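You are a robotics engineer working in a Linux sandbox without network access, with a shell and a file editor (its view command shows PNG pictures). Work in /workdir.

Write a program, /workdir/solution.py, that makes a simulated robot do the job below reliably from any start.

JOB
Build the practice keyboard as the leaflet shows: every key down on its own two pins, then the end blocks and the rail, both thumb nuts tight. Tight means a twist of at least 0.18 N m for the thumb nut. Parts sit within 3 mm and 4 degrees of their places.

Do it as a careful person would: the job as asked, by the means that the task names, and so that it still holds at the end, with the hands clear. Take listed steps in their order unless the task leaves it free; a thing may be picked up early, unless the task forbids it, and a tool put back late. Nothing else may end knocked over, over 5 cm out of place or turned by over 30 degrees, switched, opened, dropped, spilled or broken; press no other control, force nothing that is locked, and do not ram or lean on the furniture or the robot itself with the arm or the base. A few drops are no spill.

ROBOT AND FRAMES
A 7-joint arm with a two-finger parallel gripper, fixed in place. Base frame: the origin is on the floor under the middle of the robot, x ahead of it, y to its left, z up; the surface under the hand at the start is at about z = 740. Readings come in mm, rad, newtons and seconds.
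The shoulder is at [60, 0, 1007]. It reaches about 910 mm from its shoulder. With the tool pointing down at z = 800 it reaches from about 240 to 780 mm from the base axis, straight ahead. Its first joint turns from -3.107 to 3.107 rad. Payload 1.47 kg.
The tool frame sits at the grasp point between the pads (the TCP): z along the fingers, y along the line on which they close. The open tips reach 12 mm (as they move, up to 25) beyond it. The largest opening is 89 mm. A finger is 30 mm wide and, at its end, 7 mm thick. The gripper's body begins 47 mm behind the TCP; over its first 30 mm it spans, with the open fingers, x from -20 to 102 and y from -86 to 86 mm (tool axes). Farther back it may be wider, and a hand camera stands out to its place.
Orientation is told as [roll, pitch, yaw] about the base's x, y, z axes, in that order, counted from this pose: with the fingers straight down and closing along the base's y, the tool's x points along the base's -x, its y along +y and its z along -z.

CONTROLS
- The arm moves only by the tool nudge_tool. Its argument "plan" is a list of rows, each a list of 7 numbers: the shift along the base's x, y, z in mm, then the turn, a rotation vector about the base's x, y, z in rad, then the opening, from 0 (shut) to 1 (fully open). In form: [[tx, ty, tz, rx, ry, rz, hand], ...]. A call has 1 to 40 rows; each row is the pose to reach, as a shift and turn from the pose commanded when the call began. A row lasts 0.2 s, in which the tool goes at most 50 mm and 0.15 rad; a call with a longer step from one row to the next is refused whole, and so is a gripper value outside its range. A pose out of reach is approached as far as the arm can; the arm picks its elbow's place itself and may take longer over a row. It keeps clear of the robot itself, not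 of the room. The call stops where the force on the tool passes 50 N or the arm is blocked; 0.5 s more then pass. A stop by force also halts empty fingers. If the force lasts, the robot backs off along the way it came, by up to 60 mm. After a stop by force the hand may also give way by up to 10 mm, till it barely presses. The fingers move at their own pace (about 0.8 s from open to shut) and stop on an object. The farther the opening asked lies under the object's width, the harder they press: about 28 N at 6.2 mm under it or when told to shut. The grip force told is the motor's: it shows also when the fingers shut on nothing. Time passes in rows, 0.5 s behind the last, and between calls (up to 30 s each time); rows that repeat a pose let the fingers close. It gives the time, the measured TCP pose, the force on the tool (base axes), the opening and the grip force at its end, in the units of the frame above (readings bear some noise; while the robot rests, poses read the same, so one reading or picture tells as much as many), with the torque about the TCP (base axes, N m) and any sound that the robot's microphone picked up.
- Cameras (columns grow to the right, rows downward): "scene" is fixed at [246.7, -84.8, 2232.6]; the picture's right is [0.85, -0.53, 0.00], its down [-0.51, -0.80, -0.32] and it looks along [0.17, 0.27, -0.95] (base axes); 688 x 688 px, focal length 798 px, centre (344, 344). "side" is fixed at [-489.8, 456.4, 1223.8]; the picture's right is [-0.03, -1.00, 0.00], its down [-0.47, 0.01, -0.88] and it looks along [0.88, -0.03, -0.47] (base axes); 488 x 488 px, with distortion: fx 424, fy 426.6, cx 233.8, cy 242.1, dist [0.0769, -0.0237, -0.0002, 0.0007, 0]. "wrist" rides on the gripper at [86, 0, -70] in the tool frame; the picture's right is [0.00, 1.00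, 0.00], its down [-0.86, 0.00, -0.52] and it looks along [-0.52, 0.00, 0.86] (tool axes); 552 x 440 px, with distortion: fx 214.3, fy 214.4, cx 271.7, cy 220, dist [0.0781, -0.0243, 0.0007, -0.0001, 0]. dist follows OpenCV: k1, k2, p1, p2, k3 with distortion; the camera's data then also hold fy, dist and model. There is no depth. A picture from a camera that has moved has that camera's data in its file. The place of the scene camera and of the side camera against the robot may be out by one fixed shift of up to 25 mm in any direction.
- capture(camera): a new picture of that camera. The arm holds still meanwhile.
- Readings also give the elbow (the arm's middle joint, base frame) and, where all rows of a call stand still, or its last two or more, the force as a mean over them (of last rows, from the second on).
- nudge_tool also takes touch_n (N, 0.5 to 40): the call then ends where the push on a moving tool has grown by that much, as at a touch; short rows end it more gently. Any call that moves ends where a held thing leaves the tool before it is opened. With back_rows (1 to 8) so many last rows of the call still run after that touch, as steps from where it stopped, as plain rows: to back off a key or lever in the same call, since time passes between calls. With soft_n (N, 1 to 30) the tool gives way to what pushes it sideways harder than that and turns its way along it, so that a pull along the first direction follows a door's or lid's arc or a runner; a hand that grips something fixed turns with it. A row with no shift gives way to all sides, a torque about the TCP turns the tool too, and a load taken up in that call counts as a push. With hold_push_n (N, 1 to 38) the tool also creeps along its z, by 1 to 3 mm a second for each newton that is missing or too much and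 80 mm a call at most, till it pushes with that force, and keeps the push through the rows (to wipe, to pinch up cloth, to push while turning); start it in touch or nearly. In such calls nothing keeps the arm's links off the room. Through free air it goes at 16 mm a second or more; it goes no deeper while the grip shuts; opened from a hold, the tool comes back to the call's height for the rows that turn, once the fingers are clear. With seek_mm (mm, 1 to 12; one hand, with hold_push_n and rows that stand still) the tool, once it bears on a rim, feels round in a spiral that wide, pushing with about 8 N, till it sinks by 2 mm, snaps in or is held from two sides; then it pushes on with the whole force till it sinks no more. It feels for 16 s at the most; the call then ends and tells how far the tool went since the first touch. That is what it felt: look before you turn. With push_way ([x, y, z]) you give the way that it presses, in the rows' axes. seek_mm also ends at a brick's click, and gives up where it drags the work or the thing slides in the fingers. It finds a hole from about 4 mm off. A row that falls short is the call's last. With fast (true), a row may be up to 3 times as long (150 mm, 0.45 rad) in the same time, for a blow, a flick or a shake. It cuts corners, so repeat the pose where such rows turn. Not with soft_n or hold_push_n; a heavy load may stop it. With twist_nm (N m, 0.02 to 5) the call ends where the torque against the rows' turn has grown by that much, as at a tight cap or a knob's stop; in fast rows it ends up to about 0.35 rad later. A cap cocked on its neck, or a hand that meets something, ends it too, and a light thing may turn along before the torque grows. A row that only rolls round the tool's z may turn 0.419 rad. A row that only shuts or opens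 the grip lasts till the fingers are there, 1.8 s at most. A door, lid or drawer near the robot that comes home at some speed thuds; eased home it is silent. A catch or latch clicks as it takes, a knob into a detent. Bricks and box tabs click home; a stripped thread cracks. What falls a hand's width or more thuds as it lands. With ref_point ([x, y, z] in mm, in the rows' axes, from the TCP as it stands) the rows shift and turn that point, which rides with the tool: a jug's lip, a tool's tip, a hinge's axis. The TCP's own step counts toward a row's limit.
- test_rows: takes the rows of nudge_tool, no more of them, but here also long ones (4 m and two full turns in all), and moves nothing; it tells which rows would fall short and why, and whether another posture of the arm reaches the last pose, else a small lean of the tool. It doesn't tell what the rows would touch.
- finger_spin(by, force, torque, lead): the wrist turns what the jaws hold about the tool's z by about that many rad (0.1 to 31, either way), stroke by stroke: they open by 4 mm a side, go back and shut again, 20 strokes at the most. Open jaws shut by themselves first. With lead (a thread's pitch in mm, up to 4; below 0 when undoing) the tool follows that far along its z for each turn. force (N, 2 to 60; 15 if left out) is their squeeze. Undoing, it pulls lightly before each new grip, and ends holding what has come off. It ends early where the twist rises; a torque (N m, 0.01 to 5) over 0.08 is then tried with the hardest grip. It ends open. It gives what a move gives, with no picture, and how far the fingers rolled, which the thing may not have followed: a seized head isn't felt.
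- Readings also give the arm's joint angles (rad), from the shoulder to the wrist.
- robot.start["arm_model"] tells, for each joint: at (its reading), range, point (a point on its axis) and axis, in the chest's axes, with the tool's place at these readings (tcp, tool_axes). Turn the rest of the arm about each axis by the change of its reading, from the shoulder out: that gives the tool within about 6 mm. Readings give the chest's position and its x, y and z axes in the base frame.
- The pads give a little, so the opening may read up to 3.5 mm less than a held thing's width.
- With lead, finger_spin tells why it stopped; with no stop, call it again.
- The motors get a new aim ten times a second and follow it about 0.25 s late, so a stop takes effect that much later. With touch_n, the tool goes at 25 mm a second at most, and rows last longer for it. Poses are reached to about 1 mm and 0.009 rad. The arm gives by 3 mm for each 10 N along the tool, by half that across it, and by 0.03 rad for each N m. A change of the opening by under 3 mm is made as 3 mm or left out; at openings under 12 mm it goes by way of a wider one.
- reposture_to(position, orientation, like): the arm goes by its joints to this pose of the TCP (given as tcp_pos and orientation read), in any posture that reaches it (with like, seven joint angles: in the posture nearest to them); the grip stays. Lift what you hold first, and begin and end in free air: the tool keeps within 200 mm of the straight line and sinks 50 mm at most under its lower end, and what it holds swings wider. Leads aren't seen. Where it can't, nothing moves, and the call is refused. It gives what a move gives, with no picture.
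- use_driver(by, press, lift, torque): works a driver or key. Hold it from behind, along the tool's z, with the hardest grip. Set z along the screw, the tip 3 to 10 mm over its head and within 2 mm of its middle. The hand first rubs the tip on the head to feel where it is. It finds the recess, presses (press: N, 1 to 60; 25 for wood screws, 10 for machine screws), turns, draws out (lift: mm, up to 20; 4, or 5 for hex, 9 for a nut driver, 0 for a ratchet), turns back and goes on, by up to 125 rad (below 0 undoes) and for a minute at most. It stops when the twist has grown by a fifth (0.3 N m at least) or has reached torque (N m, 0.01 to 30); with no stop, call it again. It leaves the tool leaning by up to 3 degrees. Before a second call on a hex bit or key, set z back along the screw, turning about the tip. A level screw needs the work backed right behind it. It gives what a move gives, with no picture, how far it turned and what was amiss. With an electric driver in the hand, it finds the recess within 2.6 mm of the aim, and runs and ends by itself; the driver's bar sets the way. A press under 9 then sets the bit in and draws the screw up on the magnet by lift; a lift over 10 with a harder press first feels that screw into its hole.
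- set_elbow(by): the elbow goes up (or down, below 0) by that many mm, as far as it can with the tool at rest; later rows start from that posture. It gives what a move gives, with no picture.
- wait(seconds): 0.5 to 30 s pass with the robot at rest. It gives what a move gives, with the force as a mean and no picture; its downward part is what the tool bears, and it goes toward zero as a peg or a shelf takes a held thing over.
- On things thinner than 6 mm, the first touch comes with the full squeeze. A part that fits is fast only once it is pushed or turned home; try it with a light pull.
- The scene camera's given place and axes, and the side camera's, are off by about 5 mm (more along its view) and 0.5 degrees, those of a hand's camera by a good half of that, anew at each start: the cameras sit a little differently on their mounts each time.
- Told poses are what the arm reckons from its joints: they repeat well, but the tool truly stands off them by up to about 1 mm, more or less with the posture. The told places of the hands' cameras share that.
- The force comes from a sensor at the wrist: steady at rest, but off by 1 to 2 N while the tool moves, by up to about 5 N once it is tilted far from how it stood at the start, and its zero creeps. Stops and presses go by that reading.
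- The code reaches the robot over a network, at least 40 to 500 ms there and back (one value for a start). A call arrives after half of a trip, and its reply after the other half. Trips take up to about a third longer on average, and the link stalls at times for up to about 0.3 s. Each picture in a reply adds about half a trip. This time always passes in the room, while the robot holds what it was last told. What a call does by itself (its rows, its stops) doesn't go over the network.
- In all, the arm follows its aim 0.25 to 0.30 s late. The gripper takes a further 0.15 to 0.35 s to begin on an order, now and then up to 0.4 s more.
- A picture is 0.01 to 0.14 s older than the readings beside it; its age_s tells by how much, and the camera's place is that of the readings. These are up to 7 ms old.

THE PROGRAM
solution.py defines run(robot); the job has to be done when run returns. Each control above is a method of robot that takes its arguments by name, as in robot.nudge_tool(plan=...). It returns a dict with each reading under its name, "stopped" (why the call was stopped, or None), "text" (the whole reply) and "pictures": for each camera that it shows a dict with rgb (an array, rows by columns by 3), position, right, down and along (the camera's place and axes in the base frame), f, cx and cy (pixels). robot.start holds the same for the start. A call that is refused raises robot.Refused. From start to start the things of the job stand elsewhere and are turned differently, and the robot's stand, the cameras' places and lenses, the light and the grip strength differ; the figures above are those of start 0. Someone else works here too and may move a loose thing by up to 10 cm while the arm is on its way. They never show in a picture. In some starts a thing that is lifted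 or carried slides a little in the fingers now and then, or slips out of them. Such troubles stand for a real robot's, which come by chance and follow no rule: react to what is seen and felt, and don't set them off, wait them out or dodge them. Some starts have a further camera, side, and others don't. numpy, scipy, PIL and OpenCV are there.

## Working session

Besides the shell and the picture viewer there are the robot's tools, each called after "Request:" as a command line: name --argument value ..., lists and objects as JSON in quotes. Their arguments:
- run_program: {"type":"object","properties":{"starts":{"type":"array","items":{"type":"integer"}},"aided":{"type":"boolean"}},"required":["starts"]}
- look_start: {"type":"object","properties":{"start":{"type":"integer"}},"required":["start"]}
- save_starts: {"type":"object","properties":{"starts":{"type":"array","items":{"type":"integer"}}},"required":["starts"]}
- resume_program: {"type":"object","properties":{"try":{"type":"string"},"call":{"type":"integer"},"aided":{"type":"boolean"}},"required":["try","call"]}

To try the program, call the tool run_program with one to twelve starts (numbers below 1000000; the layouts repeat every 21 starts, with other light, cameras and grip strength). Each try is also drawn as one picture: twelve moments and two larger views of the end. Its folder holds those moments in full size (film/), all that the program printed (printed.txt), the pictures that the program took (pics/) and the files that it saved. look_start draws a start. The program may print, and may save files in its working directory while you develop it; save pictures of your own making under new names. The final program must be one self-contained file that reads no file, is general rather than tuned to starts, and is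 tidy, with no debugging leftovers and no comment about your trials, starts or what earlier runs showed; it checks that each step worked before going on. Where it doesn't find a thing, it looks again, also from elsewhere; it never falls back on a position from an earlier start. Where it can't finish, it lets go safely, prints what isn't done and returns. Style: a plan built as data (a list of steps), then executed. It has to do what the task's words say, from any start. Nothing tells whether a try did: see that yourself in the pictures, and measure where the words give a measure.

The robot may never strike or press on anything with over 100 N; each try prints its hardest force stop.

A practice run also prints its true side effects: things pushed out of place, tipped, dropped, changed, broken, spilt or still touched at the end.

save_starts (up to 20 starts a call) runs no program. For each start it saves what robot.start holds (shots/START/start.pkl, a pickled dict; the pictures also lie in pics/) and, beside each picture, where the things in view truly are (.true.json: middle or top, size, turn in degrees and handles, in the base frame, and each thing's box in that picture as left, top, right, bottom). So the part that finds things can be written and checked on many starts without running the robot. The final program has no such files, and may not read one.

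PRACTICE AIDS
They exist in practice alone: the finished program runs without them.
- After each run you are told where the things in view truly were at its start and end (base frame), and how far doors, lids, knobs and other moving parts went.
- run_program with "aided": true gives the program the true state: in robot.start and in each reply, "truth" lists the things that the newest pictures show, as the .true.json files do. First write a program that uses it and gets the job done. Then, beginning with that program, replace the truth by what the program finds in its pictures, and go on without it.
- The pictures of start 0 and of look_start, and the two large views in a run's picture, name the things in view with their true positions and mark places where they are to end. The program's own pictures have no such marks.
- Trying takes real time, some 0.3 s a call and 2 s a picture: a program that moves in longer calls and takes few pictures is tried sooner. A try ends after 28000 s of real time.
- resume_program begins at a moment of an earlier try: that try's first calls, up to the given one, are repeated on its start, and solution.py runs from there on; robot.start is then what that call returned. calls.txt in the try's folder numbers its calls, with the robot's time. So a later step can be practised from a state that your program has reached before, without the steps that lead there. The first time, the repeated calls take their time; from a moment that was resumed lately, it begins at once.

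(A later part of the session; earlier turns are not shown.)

```bash
cd /workdir && cat src/2_vision.py
```

```text
# ---------------------------------------------------------------------------- pictures

# Means and spreads of log(red / green), log(blue / green), log(green), less those of the table.
COLOURS = {
    "green": [((0.0, 0.0, -0.05), (0.06, 0.06, 0.35)), ((0.02, -0.04, -0.9), (0.08, 0.1, 0.5)),
              ((-0.17, -0.11, -0.3), (0.1, 0.08, 0.4))],
    "ivory": [((0.22, 0.13, 0.58), (0.05, 0.06, 0.25))],
    "wood": [((0.37, -0.16, 0.25), (0.07, 0.09, 0.25)), ((0.28, -0.02, 0.6), (0.06, 0.06, 0.15))],
    "flank": [((0.36, -0.36, -0.7), (0.09, 0.14, 0.35))],
    "red": [((1.08, 0.22, -0.85), (0.17, 0.1, 0.3)), ((0.72, 0.22, -0.25), (0.12, 0.07, 0.2))],
    "black": [((0.21, 0.14, -1.1), (0.06, 0.1, 0.55))],
    "mahogany": [((0.58, 0.06, -0.9), (0.15, 0.1, 0.4)), ((0.38, 0.15, -0.15), (0.07, 0.06, 0.25))],
    "brass": [((0.52, -1.0, -0.1), (0.14, 0.32, 0.35)), ((0.25, -0.4, 0.7), (0.12, 0.25, 0.15))],
}

GRID, CELLS = 4, 600                # the table is mapped in so many cells of so many mm each way

# How far a part's pose may be off before it is measured, as for nudged().
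ON_TABLE = (6, 6, 1.0, 0.3, 0.3, 5)
ROUND_ON_TABLE = (6, 6, 1.0, 0.3, 0.3, 0.01)
ON_BED = (3, 3, 0.7, 0.05, 0.05, 1.5)
IN_SEAT = (2, 2, 0.7, 0.3, 0.3, 1.5)
FIRM_IN_JAWS = (0.8, 2, 0.3, 0.2, 0.5, 1)
LOOSE_IN_JAWS = (0.8, 4, 2, 4, 0.7, 1)


def cells(spots):
    """The index of the spots in a map of the table."""
    return tuple(np.moveaxis(np.clip(np.round(spots / GRID).astype(int) + CELLS // 2, 0, CELLS - 1), -1, 0))


def log_colours(rgb):
    logs = np.log(cv2.GaussianBlur(rgb.astype(np.float32), (0, 0), 0.6) + 6)
    return np.dstack([logs[..., 0] - logs[..., 1], logs[..., 2] - logs[..., 1], logs[..., 1]])


def table_colour(rgb):
    """The green of the table in this picture, against which all other colours are told."""
    colours = log_colours(rgb).reshape(-1, 3)
    lit = colours[colours[:, 2] > 3.7]
    limit = min(np.percentile(lit[:, 0], 8) + 0.07, -0.02)
    return np.median(lit[lit[:, 0] < limit], axis=0)


def told_pose(picture):
    axes = np.column_stack([picture["right"], picture["down"], picture["along"]])
    return pose(picture["position"], turn_of(axes))


def sample(image, uv):
    """The image at the pixel places uv; 0 outside of it."""
    flat_uv = uv.reshape(-1, 2).astype(np.float32)
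    count = len(flat_uv)
    flat_uv = np.vstack([flat_uv, np.zeros((1024 - count % 1024, 2), np.float32)]).reshape(-1, 1024, 2)
    values = cv2.remap(image, flat_uv, None, cv2.INTER_LINEAR)
    return values.reshape(-1, *image.shape[2:])[:count].reshape(uv.shape[:-1] + image.shape[2:])


def hidden(points, eye, boxes):
    """Which of the points are hidden from the eye by the boxes (all in one frame)."""
    rays = eye - points
    rays = np.where(np.abs(rays) < 1e-9, 1e-9, rays)
    covered = np.zeros(len(points), bool)
    for box in boxes:
        low, high = np.reshape(box, (3, 2)).T
        a, b = (low + 0.05 - points) / rays, (high - 0.05 - points) / rays
        enter, leave = np.minimum(a, b).max(1), np.maximum(a, b).min(1)
        covered |= (leave > np.maximum(enter, 0)) & (enter < 1)
    return covered


class View:
    """A picture with the pose of its camera and the solids that are known to be in its way."""

    def __init__(self, picture, camera, green, tool=None):
        self.image = picture["rgb"].astype(np.float32)
        self.camera, self.tool = camera, tool
        self.focal = np.array([picture["f"], picture.get("fy", picture["f"])])
        self.centre = np.array([picture["cx"], picture["cy"]]) - 0.45
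        self.lens = np.array(picture.get("dist", np.zeros(5)), float)
        self.solids = []                                    # (pose, boxes)
        self.colours = log_colours(picture["rgb"]) - green.astype(np.float32)
        likely = {name: sum(np.exp(-0.5 * (((self.colours - np.float32(mean)) / np.float32(spread)) ** 2).sum(2))
                            for mean, spread in modes) for name, modes in COLOURS.items()}
        total = sum(likely.values()) + 1e-4
        self.chance = {name: value / total for name, value in likely.items()}
        self.chance["dot"] = 1 - self.chance["ivory"]
        brightness = self.colours[..., 2]
        around = cv2.dilate(brightness, np.ones((9, 9), np.uint8))
        self.chance["hole"] = np.clip((around - brightness) / 0.5, 0, 1) * (brightness < -0.4)

    def pixels(self, seen):
        """The pixel places of points that are given in the camera's frame."""
        depth = np.maximum(seen[..., 2], 1e-3)
        x, y = seen[..., 0] / depth, seen[..., 1] / depth
        r2 = np.minimum(x * x + y * y, 3.2)
        k1, k2, p1, p2, k3 = self.lens
        gain = 1 + r2 * (k1 + r2 * (k2 + r2 * k3))
        bent = np.stack([x * gain + 2 * p1 * x * y + p2 * (r2 + 2 * x * x),
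                         y * gain + p1 * (r2 + 2 * y * y) + 2 * p2 * x * y], -1)
        return np.clip(bent * self.focal + self.centre, -1e4, 1e4)

    def project(self, points):
        return self.pixels(apply(inv(self.camera), points))

    def shows(self, points):
        uv = self.project(points)
        free = (uv > 3).all(1) & (uv < np.array(self.image.shape[1::-1]) - 4).all(1)
        for T, boxes in self.solids:
            back = inv(T)
            free &= ~hidden(apply(back, points), apply(back, self.camera[:3, 3]), boxes)
        return free

    def chance_at(self, colour, points):
        if colour.startswith("not "):
            return 1 - self.chance_at(colour[4:], points)
        return sample(self.chance[colour], self.project(points))


def match(view, probes, places, level):
    """How well the probes fit at each of the places (x, y, yaw): from 0 to 1."""
    cos, sin = np.cos(places[:, 2:3]), np.sin(places[:, 2:3])
    score = np.ones(len(places))
    for colour, points in probes:
        x, y, z = points.T
        world = np.stack([places[:, :1] + cos * x - sin * y, places[:, 1:2] + sin * x + cos * y,
                          np.broadcast_to(level + z, (len(places), len(z)))], -1)
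        score *= 0.02 + view.chance_at(colour, world.astype(np.float32)).mean(1)
    return score ** (1 / len(probes))


def polish(view, probes, place, level, steps=((3, 0.04), (2, 0.025), (1.5, 0.015), (1, 0.01), (0.7, 0.005))):
    """Climbs to the best match near a place, by steps of (shift, turn)."""
    for shift, turn in steps:
        places = place + lattice(*[np.arange(-2, 3)] * 3) * (shift, shift, turn)
        scores = match(view, probes, places, level)
        weights = np.exp((scores - scores.max()) / 0.004)
        place = weights @ places / weights.sum()
    return scores.max(), place


def search(view, shape, level, spots):
    """The poses at which the shape lies on the table, with its anchor among the spots; best first."""
    colour, anchor_y = shape.anchor
    spots = spots[view.chance_at(colour, np.c_[spots, np.full(len(spots), level + shape.height)]) > 0.45]
    spots = spots[::len(spots) // 2500 + 1]
    yaws = np.zeros(1) if shape is THUMB_NUT else np.arange(0, 2 * np.pi if anchor_y else np.pi, np.radians(5))
    if shape is THUMB_NUT:
        spots = (spots[:, None] + lattice((-4, 4), (-4, 4))).reshape(-1, 2)
    if not len(spots):
        return []
    places = np.vstack([np.c_[spots + anchor_y * np.array([np.sin(yaw), -np.cos(yaw)]), np.full(len(spots), yaw)]
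                        for yaw in yaws])
    rough = [(name, points[::len(points) // 6 + 1]) for name, points in shape.probes]
    scores = np.concatenate([match(view, rough, chunk, level) for chunk in np.array_split(places, len(yaws))])
    anchors = np.tile(spots, (len(yaws), 1))
    found = []
    for _ in range(30):
        best = scores.argmax()
        if scores[best] < 0.6 * shape.least_match:
            break
        scores[norm(anchors - anchors[best], axis=1) < max(16, shape.width)] = 0
        score, (x, y, yaw) = polish(view, shape.probes, places[best], level)
        if score > shape.least_match:
            found.append((score, flat(x, y, level, yaw)))
    kept = []
    for score, T in sorted(found, key=lambda hit: -hit[0]):
        offsets = [np.abs(apply(inv(other), T[:3, 3])) for _, other in kept]
        if all(x > 15 or y > shape.half_length + 8 for x, y, _ in offsets):
            kept.append((score, T))
    return kept


def search_bed(view, keyboard, level, spots):
    """The best match and pose of the keyboard, as far as it is built, among the spots."""
    faces = [(colour, np.array(corners)) for colour, corners, *_ in keyboard.faces]
    groups = {}
    for x, y in lattice(np.arange(-122, 123, 6.1), np.arange(-95, 96, 9.5)):
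        depths = [cv2.pointPolygonTest(corners[:, :2].astype(np.float32), (x, y), True) for _, corners in faces]
        over = [(corners[0, 2], -depth, colour) for depth, (colour, corners) in zip(depths, faces) if depth > -2]
        z, outside, colour = max(over)
        if outside < -3:
            groups.setdefault((colour, y > 0), []).append((x, y, z))
    rim = np.vstack([lattice((-140, 140), np.linspace(-90, 90, 5), [BOARD_TOP]),
                     lattice(np.linspace(-110, 110, 5), (-113, 113), [BOARD_TOP])])
    chance = np.random.default_rng(0)
    probes = [(colour, chance.permutation(points)[:40]) for (colour, _), points in groups.items() if len(points) > 12]
    probes += [("green", chance.permutation(rim))] * 2
    rough = [(colour, points[:7]) for colour, points in probes[:-1]]
    places = np.vstack([np.c_[spots, np.full(len(spots), yaw)] for yaw in np.arange(0, 2 * np.pi, 0.09)])
    scores = np.concatenate([match(view, rough, chunk, level) for chunk in np.array_split(places, 70)])
    steps = ((5, 0.05), (3, 0.025), (2, 0.015), (1, 0.01))
    score, (x, y, yaw) = max((polish(view, probes, places[i], level, steps) for i in np.argsort(-scores)[:5]),
                             key=lambda hit: hit[0])
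    return score, flat(x, y, level, yaw)


def name_white_key(view, T):
    """Which white key lies at T, by the hue of its dot and by its outline, and its pose."""
    guesses = []
    for key in WHITE_KEYS.values():
        place, share = refine(view, key, T, ON_TABLE, (4, 2.5, 1.5))
        head, hue = key.dot
        dot, ivory = (np.median(sample(view.colours, view.project(apply(place, spots))), axis=0)
                      for spots in (disc(head, -73.3, 20, 6.2, 16), lattice((-2, 2), np.linspace(-55, 35, 8), [20])))
        red, blue, _ = dot - ivory
        guesses.append((abs(wrap(np.arctan2(blue, red) - np.radians(hue))) - 2.5 * share, key, levelled(place, T[2, 3])))
    return min(guesses, key=lambda guess: guess[0])[1:]


def find_parts(view, shapes, level, spots):
    """The parts of these shapes that lie on the table among the spots, as (shape, pose)."""
    parts = []
    if any(shape.dot for shape in shapes):
        parts += [name_white_key(view, T) for _, T in search(view, WHITE_KEY, level, spots)]
    for shape in shapes:
        if not shape.dot:
            parts += [(shape, T) for _, T in search(view, shape, level, spots)]
    return parts


def table_spots(view, level):
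    """A grid of the places within the arm's reach that the view shows on the table."""
    green = cv2.morphologyEx((view.chance["green"] > 0.8).astype(np.uint8), cv2.MORPH_OPEN, np.ones((7, 7)))
    count, labels, stats, _ = cv2.connectedComponentsWithStats(green)
    spots = lattice(np.arange(-400, 1100, GRID), np.arange(-1000, 1000, GRID))
    if count < 2:
        return spots[:0]
    areas = stats[1:, cv2.CC_STAT_AREA]
    patches = np.isin(labels, 1 + np.flatnonzero(areas > 0.15 * areas.max()))
    hull = cv2.convexHull(np.argwhere(patches)[:, ::-1].astype(np.int32))
    table = cv2.fillConvexPoly(np.zeros(green.shape, np.float32), hull, 1)
    spots = spots[norm(spots, axis=1) < 1080]
    return spots[sample(table, view.project(np.c_[spots, np.full(len(spots), level)])) > 0.5]


def find_leaflet(view, level, spots):
    """The leaflet's pose and how well it matches."""
    def on_sheet(across, up):
        return np.array([(x, s * LEAFLET_RUN, s * LEAFLET_RISE) for x in across for s in up])

    across = np.linspace(-200, 200, 7)
    probes = [("ivory", on_sheet(across, (0.04, 0.3, 0.6, 0.96))),
              ("ivory", on_sheet((-202, 202), np.linspace(0.05, 0.95, 6))),
              ("green", lattice(across, [-10], [0])),
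              ("not ivory", np.vstack([on_sheet((-224, 224), (0.1, 0.4, 0.7)), on_sheet(across, [1.06])]))]
    places = np.array([(x, y, np.arctan2(y, x) - np.pi / 2 + turn)
                       for x, y in spots for turn in np.arange(-1.3, 1.31, 0.1)])
    scores = match(view, probes, places, level)
    steps = [(10, 0.05), (6, 0.03), (4, 0.02), (2, 0.01)]
    score, (x, y, yaw) = max((polish(view, probes, places[i], level, steps) for i in np.argsort(-scores)[:6]),
                             key=lambda hit: hit[0])
    return score, flat(x, y, level, yaw)


def in_sight(view, shape, T):
    """Which of the shape's rim points the view shows with the shape at T."""
    return view.shows(apply(T, shape.rim)) & ~hidden(shape.rim, apply(inv(T), view.camera[:3, 3]), shape.boxes)


def trace(view, shape, T, reach):
    """Finds the shape's edges within reach pixels of where the pose T puts them.

    Gives the rim points found, their pixel places and normals, and how many were looked for.
    """
    visible = in_sight(view, shape, T)
    points, colours = shape.rim[visible], shape.rim_colour[visible]
    if not len(points):
        return points, np.zeros((0, 2)), np.zeros((0, 2)), 0
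    uv = view.project(apply(T, points))
    along = view.project(apply(T, points + shape.rim_along[visible])) - uv
    along /= norm(along, axis=1, keepdims=True) + 1e-9
    outward = along[:, ::-1] * (-1, 1)
    offsets = np.arange(-reach - 2.5, reach + 2.51, 0.25)
    line = uv[:, None] + offsets[:, None] * outward[:, None]
    profile = sum(sample(view.image, line + k * along[:, None]) for k in (-0.8, 0, 0.8)) / 3
    slope = norm(profile[:, 4:] - profile[:, :-4], axis=2)
    offsets, line = offsets[2:-2], line[:, 2:-2]
    fitting = np.zeros_like(slope)
    for colour in set(colours):
        rows = colours == colour
        sides = line[rows] + np.reshape((-1.8, 1.8), (2, 1, 1, 1)) * outward[rows, None]
        if colour == "hole":
            # Anything may show in a hole; its rim is the edge that has the part's own top outside.
            top = np.median(sample(view.image, uv[rows] + 3 * outward[rows]), axis=0)
            inner, outer = norm(sample(view.image, sides) - top, axis=3) + 2
            fitting[rows] = (inner / (inner + outer)) ** 4
        else:
            inner, outer = sample(view.chance[colour], sides)
            fitting[rows] = (0.1 + inner) * (1.4 - outer)
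    peak = (slope >= np.roll(slope, 1, 1)) & (slope >= np.roll(slope, -1, 1)) & (np.abs(offsets) <= reach)
    merit = peak * np.sqrt(slope) * fitting * np.exp(-0.5 * (offsets / reach) ** 2)
    rows, best = np.arange(len(points)), merit.argmax(1)
    top = slope[rows, best]
    weight = np.maximum(slope - 0.5 * top[:, None], 0) * (np.abs(offsets - offsets[best, None]) <= 1.5)
    shift = weight @ offsets / (weight.sum(1) + 1e-9)
    good = (top > 4) & (merit[rows, best] > 0)
    return points[good], (uv + shift[:, None] * outward)[good], outward[good], len(points)


def adjust(views, shape, arrange, spread, reaches):
    """Fits numbers x, expected within spread of 0, to the shape's edges in the views.

    arrange(x) puts the views' cameras in place and gives the shape's pose. The answer is that
    pose, x, and the share of the visible edges that were found where the fit puts them.
    """
    spread = np.array(spread, float)
    scaled = np.zeros(len(spread))

    def misses(scaled):
        T = arrange(scaled * spread)
        return np.concatenate([((view.project(apply(T, points)) - uv) * outward).sum(1)
                               for view, (points, uv, outward, _) in zip(views, edges)])

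    def costs(scaled):
        miss = misses(scaled) / max(0.35, reach / 5)
        return np.r_[0.6 * np.sign(miss) * np.sqrt(np.log1p(miss ** 2)), scaled]

    for reach in reaches:
        edges = [trace(view, shape, arrange(scaled * spread), reach) for view in views]
        scaled = least_squares(costs, scaled, max_nfev=10).x
    looked_for = sum(count for *_, count in edges)
    share = (np.abs(misses(scaled)) < 0.8).sum() / max(looked_for, 25)
    return arrange(scaled * spread), scaled * spread, share


def refine(view, shape, T, spread, reaches=(6, 4, 2.5, 1.5, 1.5)):
    """The shape's pose near T from its edges, and the share of them that fit."""
    T, _, share = adjust([view], shape, lambda x: T @ nudged(x), spread, reaches)
    return T, share



# ---------------------------------------------------------------------------- parts in any pose

# The colours that a surface may show, lit or in the shade, and how much each counts.
LOOKS = {
    "green": {"green": 1}, "wood": {"wood": 1, "flank": 1, "black": 0.2}, "ivory": {"ivory": 1, "black": 0.3},
    "red": {"red": 1, "mahogany": 0.6}, "black": {"black": 1}, "brass": {"brass": 1, "flank": 0.5},
    "mahogany": {"mahogany": 1, "red": 0.8, "black": 0.4}, "hole": {"hole": 1}, "dot": {"dot": 1, "ivory": 0.5},
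}


class Clues:
    """Tells for each pixel of a view how much better a colour explains it than the known things do."""

    def __init__(self, view, points, colours):
        """points: the known surfaces; where their colours are not among LOOKS, anything may show."""
        self.view = view
        height, width = view.image.shape[:2]
        seen = apply(inv(view.camera), points)
        u, v = (view.pixels(seen) / 3).astype(int).T
        order = np.argsort(-seen[:, 2])
        order = order[((seen[:, 2] > 30) & (u >= 0) & (v >= 0) & (u <= width // 3) & (v <= height // 3))[order]]
        drawn = np.full((height // 3 + 1, width // 3 + 1), "", object)
        drawn[v[order], u[order]] = colours[order]
        depth = np.full(drawn.shape, 1e4, np.float32)
        depth[v[order], u[order]] = seen[order, 2]
        self.depth = np.kron(cv2.medianBlur(depth, 3), np.ones((3, 3), np.float32))[:height, :width]

        def about(name, blur):
            there = np.kron(drawn == name, np.ones((3, 3), np.float32))[:height, :width]
            return np.minimum((1 + blur) * cv2.GaussianBlur(there, (0, 0), blur), 1)

        fit = {name: sum(weight * view.chance[colour] for colour, weight in looks.items())
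               for name, looks in LOOKS.items()}
        unknown = cv2.erode(about("", 1), np.ones((7, 7)))
        known = np.max([about(name, 3 if name == "green" else 0.8) * fit[name] for name in LOOKS]
                       + [about("any", 2), unknown], 0)
        clear = np.zeros((height, width), np.uint8)
        clear[2:-2, 2:-2] = 1
        for T, boxes in view.solids:
            for box in grown(boxes, 1):
                corners = apply(inv(view.camera) @ T, box_points(box, 12))
                if (corners[:, 2] > 10).sum() > 2:
                    cv2.fillConvexPoly(clear, cv2.convexHull(view.pixels(corners[corners[:, 2] > 10]).astype(np.int32)), 0)
        self.gain = np.float32([clear * np.log((0.1 + fit[name]) / (0.1 + known)) for name in LOOKS])

    def for_any_of(self, shape, points):
        """How much the pixels at these points speak for some colour of the shape."""
        kinds = [i for i, name in enumerate(LOOKS) if name in set(shape.skin[2]) - {"hole", "dot"}]
        return sample(cv2.GaussianBlur(self.gain[kinds].max(0), (0, 0), 2), self.view.project(points))


def support(clues, shape, poses, count):
    """How much the views speak for the shape at each of the poses, by so many points of its skin."""
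    points, normals, colours = (values[:count] for values in shape.skin)
    points, normals = np.float32(points), np.float32(normals)
    kinds = np.array([list(LOOKS).index(colour) for colour in colours])
    total = np.zeros(len(poses))
    for clue in clues:
        placed = np.float32(inv(clue.view.camera) @ poses)
        turned = placed[:, :3, :3].transpose(0, 2, 1)
        seen = points @ turned + placed[:, None, :3, 3]
        facing = np.maximum(-np.einsum("ijk,ijk->ij", normals @ turned, seen), 0) / norm(seen, axis=2)
        u, v = np.clip(clue.view.pixels(seen) + 0.5, 0, np.array(clue.gain.shape[:0:-1]) - 1).astype(int).transpose(2, 0, 1)
        total += (facing * (seen[..., 2] < clue.depth[v, u] + 6) * clue.gain[kinds, v, u]).mean(1)
    return 4 * total / len(clues)


def climb(clues, shape, T, spread, count):
    """The best supported pose near T, and its support."""
    chance, middle = np.random.default_rng(0), pose((0, 0, shape.height / 2))
    swing = 60 / shape.half_length
    spread = spread * np.array([1, 1.5, 1, swing * 1.6, 6, swing * 1.6])
    for _ in range(7):
        steps = chance.normal(size=(40, 6)) * spread
        steps = np.vstack([steps, -steps])
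        scores = support(clues, shape, T @ middle @ np.array([nudged(step) for step in steps]) @ inv(middle), count)
        best = steps[np.argsort(-scores)[:12]]
        T = T @ middle @ nudged(best.mean(0)) @ inv(middle)
        spread = 0.5 * spread + 0.45 * np.sqrt((best ** 2).mean(0))
    return support(clues, shape, T[None], count)[0], T


def likely_axes(clues, shape, near, level):
    """Poses whose y axes run where the views show something as long as the shape."""
    step, reach = 4, 50
    length = int(0.9 * shape.half_length / step) * (shape is not THUMB_NUT)
    heights = np.arange(7, 92, 6)
    across = np.arange(-reach - length, reach + length + 1) * step
    grid = np.stack(np.meshgrid(near[0] + across, near[1] + across, level + heights, indexing="ij"), -1)
    volume = np.moveaxis(sum(clue.for_any_of(shape, grid) for clue in clues), 2, 0).copy()
    shares = np.linspace(-1, 1, 11)
    rods = list(product(np.arange(0, np.pi, 0.07) if length else [0], *[range(0, len(heights), 2)] * 2))
    best, which = np.full((2 * reach + 1,) * 2, -np.inf), np.zeros((2 * reach + 1,) * 2, int)
    for index, (yaw, front, rear) in enumerate(rods):
        if length or front == rear:
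            offsets = np.c_[np.interp(shares, (-1, 1), (front, rear)), length * (1 + np.outer(shares, (-np.sin(yaw), np.cos(yaw))))]
            score = sum(volume[k, i:i + 2 * reach + 1, j:j + 2 * reach + 1] for k, i, j in np.round(offsets).astype(int))
            which[score > best] = index
            best = np.maximum(best, score)
    for _ in range(5):
        i, j = np.unravel_index(best.argmax(), best.shape)
        best[max(i - 5, 0):i + 6, max(j - 5, 0):j + 6] = -np.inf
        yaw, front, rear = rods[which[i, j]]
        middle = grid[i + length, j + length, (front + rear) // 2]
        yield flat(*middle, yaw) @ pose(turn=(np.arctan2(heights[rear] - heights[front], 2 * length * step), 0, 0))


def likely_falls(clues, shape, near, relief):
    """The best supported of many poses in which a part that fell from the pose near may lie on the relief."""
    chance, count = np.random.default_rng(0), 30000
    scatter = chance.normal(size=(3, count)) * chance.choice((0.4, 1, 2), count)
    middles, yaws = near[:2, 3] + 25 * scatter[:2].T, yaw_of(near) + 0.3 * scatter[2]
    along = np.linspace(-1, 1, 31) * shape.half_length
    under = relief[cells(middles[:, None] + along[:, None] * np.c_[-np.sin(yaws), np.cos(yaws)][:, None])]
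    slopes = np.linspace(-0.3, 0.3, 13)
    heights = np.array([(under - slope * along).max(1) for slope in slopes])
    turns = np.c_[yaws, slopes[heights.argmin(0)] + chance.normal(0, 0.04, count), chance.integers(0, 8, count) * np.pi / 4]
    poses = np.tile(np.eye(4), (count, 1, 1))
    poses[:, :3, :3] = Rotation.from_euler("ZXY", turns).as_matrix()
    poses[:, :3, 3] = np.c_[middles, heights.min(0) + shape.height / 2 + chance.uniform(-10, 4, count)]
    poses = poses @ pose((0, 0, -shape.height / 2))
    for keep, points in ((1500, 100), (30, 500)):
        scores = np.concatenate([support(clues, shape, chunk, points) for chunk in np.array_split(poses, 20)])
        poses = poses[np.argsort(-scores)[:keep]]
    return list(poses)


def find_anyhow(clues, shape, near, level, relief):
    """The support and pose of a part of this shape that lies in any way about the pose near."""
    turns = np.arange(0, 2 * np.pi, np.pi / 2 if shape is THUMB_NUT else np.pi)
    guesses = [axis @ flat(0, 0, 0, turn) @ pose(turn=(0, k * np.pi / 2, 0)) @ pose((0, 0, -shape.height / 2))
               for axis in likely_axes(clues, shape, near[:2, 3], level) for turn in turns for k in range(4)]
    guesses += [near] + likely_falls(clues, shape, near, relief)
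    middle = pose((0, 0, shape.height / 2))
    for keep, spread, count, rolls in ((12, 3, 250, 1), (3, 2, 700, 8), (5, 3, 400, 1), (2, 1.5, 1000, 1), (1, 1, 4000, 1)):
        found = sorted((climb(clues, shape, T, spread, count) for T in guesses), key=lambda hit: -hit[0])
        guesses = [T @ middle @ pose(turn=(0, 2 * np.pi * k / rolls, 0)) @ inv(middle)
                   for _, T in found[:keep] for k in range(rolls)]
    return found[0]


def tell_way_up(views, shape, T, level):
    """The pose of a part of one colour that lies on the table about T, by the edges of its upper face."""
    x, y, _ = apply(T, (0, 0, shape.height / 2))
    fits = []
    for (k, faces), turn in product({0: shape.faces, **shape.other_faces}.items(), (0, np.pi)):
        place = flat(x, y, level, np.arctan2(-T[0, 1], T[1, 1]) + turn)
        fits.append(adjust(views, Shape(shape.name, shape.stuff, shape.boxes, faces),
                           lambda v: place @ nudged(v) @ shape.lying[k], (4, 4, 0.3, 0.1, 0.1, 3), (6, 4, 2.5, 1.5, 1.5)))
    return max(fits, key=lambda fit: fit[2])[0]
```

```bash
cd /workdir && cat src/1_geo.py
```

```text
"""Builds the practice keyboard: white keys, black keys, end blocks, rail, thumb nuts.

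The scene camera tells roughly where the parts lie. The wrist camera, calibrated on the
key bed, measures each part before the grip, in the grip, over its pins and in its seat.
Lengths are in mm, angles in rad, poses are 4 x 4 matrices.
"""
from dataclasses import dataclass, field
from functools import cache, cached_property
from itertools import chain, islice, product

import cv2
import numpy as np
from numpy.linalg import inv, norm
from scipy.optimize import least_squares
from scipy.spatial import Delaunay
from scipy.spatial.transform import Rotation


class Trouble(Exception):
    """A step did not work out."""


# ---------------------------------------------------------------------------- poses

def pose(shift=(0, 0, 0), turn=(0, 0, 0)):
    """The pose with this place and this rotation vector."""
    T = np.eye(4)
    T[:3, :3] = cv2.Rodrigues(np.array(turn, float))[0]
    T[:3, 3] = shift
    return T


def flat(x, y, z, yaw=0.0):
    return pose((x, y, z), (0, 0, yaw))


def nudged(v):
    """A small pose from three shifts in mm and three turns in hundredths of a rad."""
    return pose(v[:3], np.asarray(v[3:6]) / 100)


def raised(T, dz):
    return pose((0, 0, dz)) @ T


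def apply(T, points):
    return np.asarray(points, float) @ T[:3, :3].T + T[:3, 3]


def turn_of(R):
    return Rotation.from_matrix(R[:3, :3]).as_rotvec()


def yaw_of(T):
    return np.arctan2(T[1, 0] - T[0, 1], T[0, 0] + T[1, 1])


def tilt_of(T):
    return np.arccos(np.clip(T[2, 2], -1, 1))


def levelled(T, z):
    return flat(*T[:2, 3], z, yaw_of(T))


def wrap(angle):
    return (angle + np.pi) % (2 * np.pi) - np.pi


def apart(A, B):
    return norm(A[:2, 3] - B[:2, 3])


def between(A, B, share):
    T = pose(turn=share * turn_of(B @ inv(A))) @ A
    T[:3, 3] = A[:3, 3] + share * (B[:3, 3] - A[:3, 3])
    return T


def lattice(*axes):
    return np.array(list(product(*axes)), float)


def grown(boxes, margin):
    return [np.add(box, (-margin, margin) * 3) for box in boxes]


def inside(points, boxes):
    return np.any([((points > box[0::2]) & (points < box[1::2])).all(1) for box in boxes] + [points[:, 0] > np.inf], axis=0)


def box_points(box, step):
    """Points throughout a box (x0, x1, y0, y1, z0, z1), its corners included."""
    return lattice(*(np.linspace(a, b, int((b - a) / step) + 2) for a, b in np.reshape(box, (3, 2))))


# ---------------------------------------------------------------------------- the kit
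# A part's frame lies on its underside, with y along it towards the keyboard's rear.

UPRIGHT = np.eye(4)


@dataclass(eq=False)
class Shape:
    name: str
    stuff: str                  # its colour where no face tells another
    boxes: list                 # its solid, as boxes (x0, x1, y0, y1, z0, z1)
    faces: list                 # (colour, corners counter-clockwise from above, sides that show poorly...)
    probes: list = None         # (colour, points): what tells it from other things
    anchor: tuple = None        # (colour, y): a spot on its axis that a search starts from
    least_match: float = 0.0    # below this match of its probes it is something else
    height: float = 0.0         # of its main top face
    width: float = 0.0          # between the jaws
    grip_y: float = 0.0         # where along it the jaws take it
    grip_z: float = 0.0         # how high over its underside the finger tips end
    holes: tuple = ()           # where along it the pins go in; the first goes in first
    bore: float = 2.05          # the radius of these holes
    dot: tuple = None           # (x, hue in degrees) of a white key's dot
    foot: int = -1              # the end that it can stand on: -1 for the front, 1 for the rear
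    other_faces: dict = None    # of a part of one colour: what faces up in its other lying poses
    rim: np.ndarray = field(init=False)
    rim_along: np.ndarray = field(init=False)
    rim_colour: np.ndarray = field(init=False)

    def __post_init__(self):
        rim, along, colours = [], [], []
        for colour, corners, *faint in self.faces:
            corners = np.array(corners, float)
            for side, (a, b) in enumerate(zip(corners, np.roll(corners, -1, 0))):
                length = norm(b - a)
                count = 0 if side in faint else int(np.clip(length / 3, 10, 36)) if length > 5 else 1
                margin = min(1.5 / length, 0.5)
                for share in np.linspace(margin, 1 - margin, count):
                    rim.append(a + share * (b - a))
                    along.append((b - a) / length)
                    colours.append(colour)
        self.rim, self.rim_along, self.rim_colour = np.array(rim), np.array(along), np.array(colours)

    @property
    def half_length(self):
        return max(box[3] for box in self.boxes)

    def body(self, step=20):
        return np.vstack([box_points(box, step) for box in self.boxes])

    @cached_property
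    def skin(self):
        """Points spread evenly over its outside, in no order, with their normals and colours."""
        points, normals = [], []
        for (index, box), axis, side in product(enumerate(self.boxes), range(3), (0, 1)):
            normal = np.eye(3)[axis] * (2 * side - 1)
            face = lattice(*([(a, b)[side]] if i == axis else np.arange(a + (b - a) % 1.5 / 2, b, 1.5)
                             for i, (a, b) in enumerate(np.reshape(box, (3, 2)))))
            points.append(face[~inside(face + 0.2 * normal, self.boxes) & ~inside(face - 0.2 * normal, self.boxes[:index])])
            normals.append(np.tile(normal, (len(points[-1]), 1)))
        order = np.random.default_rng(0).permutation(sum(map(len, points)))
        points, normals = np.vstack(points)[order], np.vstack(normals)[order]
        colours = np.full(len(points), self.stuff, object)
        for colour, corners, *_ in self.faces:
            corners = np.array(corners)
            within = Delaunay(corners[:, :2]).find_simplex(points[:, :2], tol=0.001) >= 0
            colours[within & (points[:, 2] > corners[:, 2].min() - 1)] = colour
        for y in self.holes:
            colours[(np.hypot(points[:, 0], points[:, 1] - y) < self.bore) & (points[:, 2] == 0)] = "hole"
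        return points, normals, colours

    def distance(self, A, B):
        """How far its points are apart, at the most, between two poses."""
        return norm(apply(A, self.body()) - apply(B, self.body()), axis=1).max()

    def resting(self, turn):
        """Its pose, turned by this rotation vector, as it comes to rest on a table at the origin."""
        middle = pose((0, 0, -self.height / 2))
        T = max((pose(turn=(pitch, 0, 0)) @ pose(turn=turn) @ middle for pitch in np.linspace(-0.08, 0.08, 65)),
                key=lambda T: apply(T, self.body())[:, 2].min())
        return raised(T, -apply(T, self.body())[:, 2].min())

    @cached_property
    def lying(self):
        """Its resting poses: upright, on one side, upside down, on the other side."""
        return [UPRIGHT] + [self.resting((0, k * np.pi / 2, 0)) for k in (1, 2, 3)]

    @cached_property
    def standing(self):
        return self.resting((-self.foot * np.pi / 2, 0, 0))

    def nearest_rest(self, T, level):
        """The resting pose that T is most like, T told in the way that goes with it, and T set down on the table."""
        rests = [UPRIGHT, self.standing, *self.lying[1:]]
        _, rest, T = min(((tilt_of(way @ inv(rest)) + 0.04 * rank, rest, way) for rank, rest in enumerate(rests)
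                          for way in self.ways(T)), key=lambda option: option[0])
        down, middle = levelled(T @ inv(rest), level) @ rest, (0, 0, self.height / 2)
        down[:2, 3] += (apply(T, middle) - apply(down, middle))[:2]
        return rest, T, down

    def ways(self, T):
        """The poses in which it looks and fits just as it does at T."""
        if self is THUMB_NUT:
            return [T @ flat(0, 0, 0, turn) for turn in np.arange(0, 2 * np.pi, np.pi / 12)]
        if self is RAIL:
            return [T @ flat(0, 0, 0, turn) @ face for turn in (0, np.pi) for face in self.lying[::2]]
        return [T]


def oblong(x0, x1, y0, y1, z):
    return [(x0, y0, z), (x1, y0, z), (x1, y1, z), (x0, y1, z)]


def disc(x, y, z, radius, count=12):
    angles = np.arange(count) * 2 * np.pi / count
    radius = radius / np.cos(np.pi / count)
    return [(x + radius * np.cos(a), y + radius * np.sin(a), z) for a in angles]


def drum(radius, z0, z1, count):
    """Boxes that make up an upright cylinder."""
    angles = (np.arange(count) + 0.5) * np.pi / 2 / count
    return [(-x, x, -y, y, z0, z1) for x, y in zip(radius * np.cos(angles), radius * np.sin(angles))]


def key_probes(half, beside, rear, front, colour, top):
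    """Probes for a key's red felt, bare end and playing face; beside is sure to be off the key."""
    across = (3.2 - half, half - 3.2)
    return [("red", lattice(across, (rear - 45, rear - 36, rear - 28), [20])),
            ("wood", lattice(across, (rear - 19, rear - 5), [20])),
            (colour, lattice((-2.5, 2.5), np.linspace(front, rear - 56, 8), [top])),
            ("not red", lattice((-beside, beside), (rear - 42, rear - 30), [20]))]


def white_key(name, half, head, hue, grip_z):
    """half: half the tail's width; head: the middle of the head, from the tail's axis."""
    left, right, top = head - 11.25, head + 11.25, 20.0
    outline = [(left, -95), (right, -95), (right, -44.7), (half, -44.7), (half, 46.3),
               (-half, 46.3), (-half, -44.7), (left, -44.7)]
    outline = [(x, y, top) for i, (x, y) in enumerate(outline)
               if norm(np.subtract((x, y), outline[i - 1])) > 0.1]
    return Shape(
        name, "wood", [(-half, half, -44.7, 95, 0, top), (left, right, -95, -44.7, 0, top)],
        [("ivory", outline), ("red", oblong(-half, half, 46.3, 71.4, top)),
         ("wood", oblong(-half, half, 71.4, 95, top)), ("hole", disc(0, 83.1, top, 2.05)),
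         ("dot", disc(head, -73.3, top, 8.5, 20))],
        key_probes(half, half + 4, 95, -58, "ivory", top)
        + [("ivory", lattice((left + 3, right - 3), (-91, -58, -49), [top]))],
        ("red", 59), 0.75, top, 2 * half, 0.0, grip_z, (83.1, -70), dot=(head, hue))


def bar_probes(half, length, top):
    along = np.linspace(8 - length, length - 8, 12)
    return [("mahogany", lattice((4 - half, 0, half - 4), along, [top])),
            ("mahogany", lattice((4 - half, half - 4), (6 - length, length - 5), [top])),
            ("not mahogany", lattice((-half - 5, half + 5), along, [top])),
            ("green", lattice((-half - 14, half + 14), along, [top])),
            ("green", lattice((-6, 6), (-length - 14, length + 14), [top]))]


WHITE_KEYS = {key.name: key for key in (
    white_key("C", 6.4, 4.85, -5, 9), white_key("D", 6.3, 0.0, -47, 9), white_key("E", 6.4, -4.85, -83, 9),
    white_key("F", 6.05, 5.2, -135, 13), white_key("G", 6.05, 1.7, 111, 9), white_key("A", 6.05, -1.7, 60, 9),
    white_key("B", 6.05, -5.2, 30, 9), white_key("high C", 11.25, 0.0, -5, 13))}
WHITE_KEY = Shape("white key", "wood", WHITE_KEYS["D"].boxes, [], key_probes(6.3, 16, 95, -58, "ivory", 20),
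                  ("red", 59), 0.75, 20)
BLACK_KEY = Shape(
    "black key", "wood", [(-6.05, 6.05, -68.5, 68.5, 0, 20), (-5, 5, -64, 18.4, 20, 31.2)],
    [("red", oblong(-6.05, 6.05, 20, 44.8, 20), 0), ("wood", oblong(-6.05, 6.05, 44.8, 68.5, 20)),
     ("hole", disc(0, 56.4, 20, 2.05)), ("black", oblong(-5, 5, -64, 19, 20), 0, 1, 3),
     ("black", oblong(-4.65, 4.65, -64, 18.4, 31.2), 1, 3)],
    key_probes(6.05, 10, 68.5, -58, "black", 28), ("red", 32), 0.75, 20, 12.1, -10.0, 16, (56.4, -50))
BLOCK_PROFILE = [(-95, 0), (95, 0), (95, 31), (-80, 31), (-95, 22.5)]
END_BLOCK = Shape(
    "end block", "mahogany",
    [(-14.8, 14.8, -80, 95, 0, 31), (-14.8, 14.8, -86, -80, 0, 27.6), (-14.8, 14.8, -95, -86, 0, 22.5)],
    [("mahogany", [(-14.8, -95, 22.5), (14.8, -95, 22.5), (14.8, -80, 31), (14.8, 95, 31),
                   (-14.8, 95, 31), (-14.8, -80, 31)]), ("hole", disc(0, 58.1, 31, 3.6, 18))],
    bar_probes(14.8, 95, 28), ("mahogany", 0), 0.86, 31, 29.6, -10.0, 22, (58.1, -55), 3.4, foot=1,
    other_faces={1: [("mahogany", [(-14.8, y, z) for y, z in BLOCK_PROFILE[::-1]])],
                 2: [("mahogany", oblong(-14.8, 14.8, -95, 95, 0)[::-1]),
                     ("hole", disc(0, 58.1, 0, 3.6)[::-1]), ("hole", disc(0, -55, 0, 3.4)[::-1])],
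                 3: [("mahogany", [(14.8, y, z) for y, z in BLOCK_PROFILE])]})
RAIL = Shape(
    "rail", "mahogany", [(-11, 11, -125, 125, 0, 12)],
    [("mahogany", oblong(-11, 11, -125, 125, 12)),
     ("hole", disc(0, 110.3, 12, 3.9, 18)), ("hole", disc(0, -110.3, 12, 3.9))],
    bar_probes(11, 125, 12), ("mahogany", 0), 0.86, 12, 22, 20.0, 4, (110.3, -110.3), 3.9)
THUMB_NUT = Shape(
    "thumb nut", "brass", drum(12.5, 4.4, 14.4, 5) + drum(6.6, 0, 4.4, 3),
    [("brass", disc(0, 0, 14.4, 12.2, 36)), ("hole", disc(0, 0, 14.4, 3.1))],
    [("brass", np.array(disc(0, 0, 14.4, 8))), ("not brass", np.array(disc(0, 0, 14.4, 16))),
     ("green", np.array(disc(0, 0, 14.4, 22)))], ("brass", 0), 0.86, 14.4, 24.4, 0.0, 4, (0,), 3.1,
    other_faces={2: [("brass", disc(0, 0, 4.4, 12.2, 36)[::-1]), ("hole", disc(0, 0, 0, 3.1)[::-1])]})

BOARD_TOP, BOARD_BEVEL, FELT_TOP, STUD_TOP = 14.6, 0.5, 22.0, 72.0
REAR_PIN_Y, REAR_PIN_TOP, FRONT_PIN_TOP, DOWEL_TOP = 83.2, 48.0, 35.5, 32.0
STUD_X, STUD_Y = 110.3, 57.9
WHITE_X = (-87.1, -58.75, -30.4, -16.95, 10.07, 36.93, 63.9, 82.25)
BLACK_X = (-72.85, -44.65, -3.36, 23.5, 50.36)
PINS = np.vstack([lattice(WHITE_X + BLACK_X, [REAR_PIN_Y], [REAR_PIN_TOP]),
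                  lattice([x + key.dot[0] for x, key in zip(WHITE_X, WHITE_KEYS.values())], [-70], [FRONT_PIN_TOP]),
                  lattice(BLACK_X, [-23], [FRONT_PIN_TOP]),
                  lattice((-STUD_X, STUD_X), [STUD_Y], [STUD_TOP]), lattice((-STUD_X, STUD_X), [-55], [DOWEL_TOP])])
KEY_BED = Shape(
    "key bed", "wood",
    [(-129.8, 129.8, -102.75, 102.75, 0, BOARD_TOP),
     (-93.9, 93.9, -82.7, -10.3, BOARD_TOP, FELT_TOP), (-93.9, 93.9, 70.6, 94.9, BOARD_TOP, FELT_TOP)],
    [("wood", oblong(-129.8, 129.8, -102.75, 102.75, BOARD_TOP)),
     ("green", oblong(-93.9, 93.9, -82.7, -10.3, FELT_TOP)), ("green", oblong(-93.9, 93.9, 70.6, 94.9, FELT_TOP))],
    [("wood", lattice(np.linspace(-120, 120, 7), (2, 30, 58), [18])),
     ("wood", lattice((-122, -102, 102, 122), np.linspace(-94, 94, 5), [18])),
     ("green", lattice(np.linspace(-85, 85, 5), (-76, -46, -17, 82), [18])),
     ("green", np.vstack([lattice((-140, 140), np.linspace(-90, 90, 5), [18]),
                          lattice(np.linspace(-110, 110, 5), (-113, 113), [18])]))],
    ("wood", 30), 0.82, 18)


def assembled(parts):
    """The shape of the key bed with these parts, as (shape, seat), on it."""
    boxes, faces = list(KEY_BED.boxes), list(KEY_BED.faces)
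    for shape, seat in parts:
        for box in shape.boxes:
            corners = apply(seat, box_points(box, np.inf))
            boxes.append(np.c_[corners.min(0), corners.max(0)].ravel())
        faces += [(colour, apply(seat, corners), *faint) for colour, corners, *faint in shape.faces if colour != "hole"]
    return Shape("keyboard", "wood", boxes, faces)


# The leaflet stands on the table and leans back; its frame lies in the middle of its lower edge.
LEAFLET_HALF, LEAFLET_RUN, LEAFLET_RISE = 212.0, 152.0, 260.0
```

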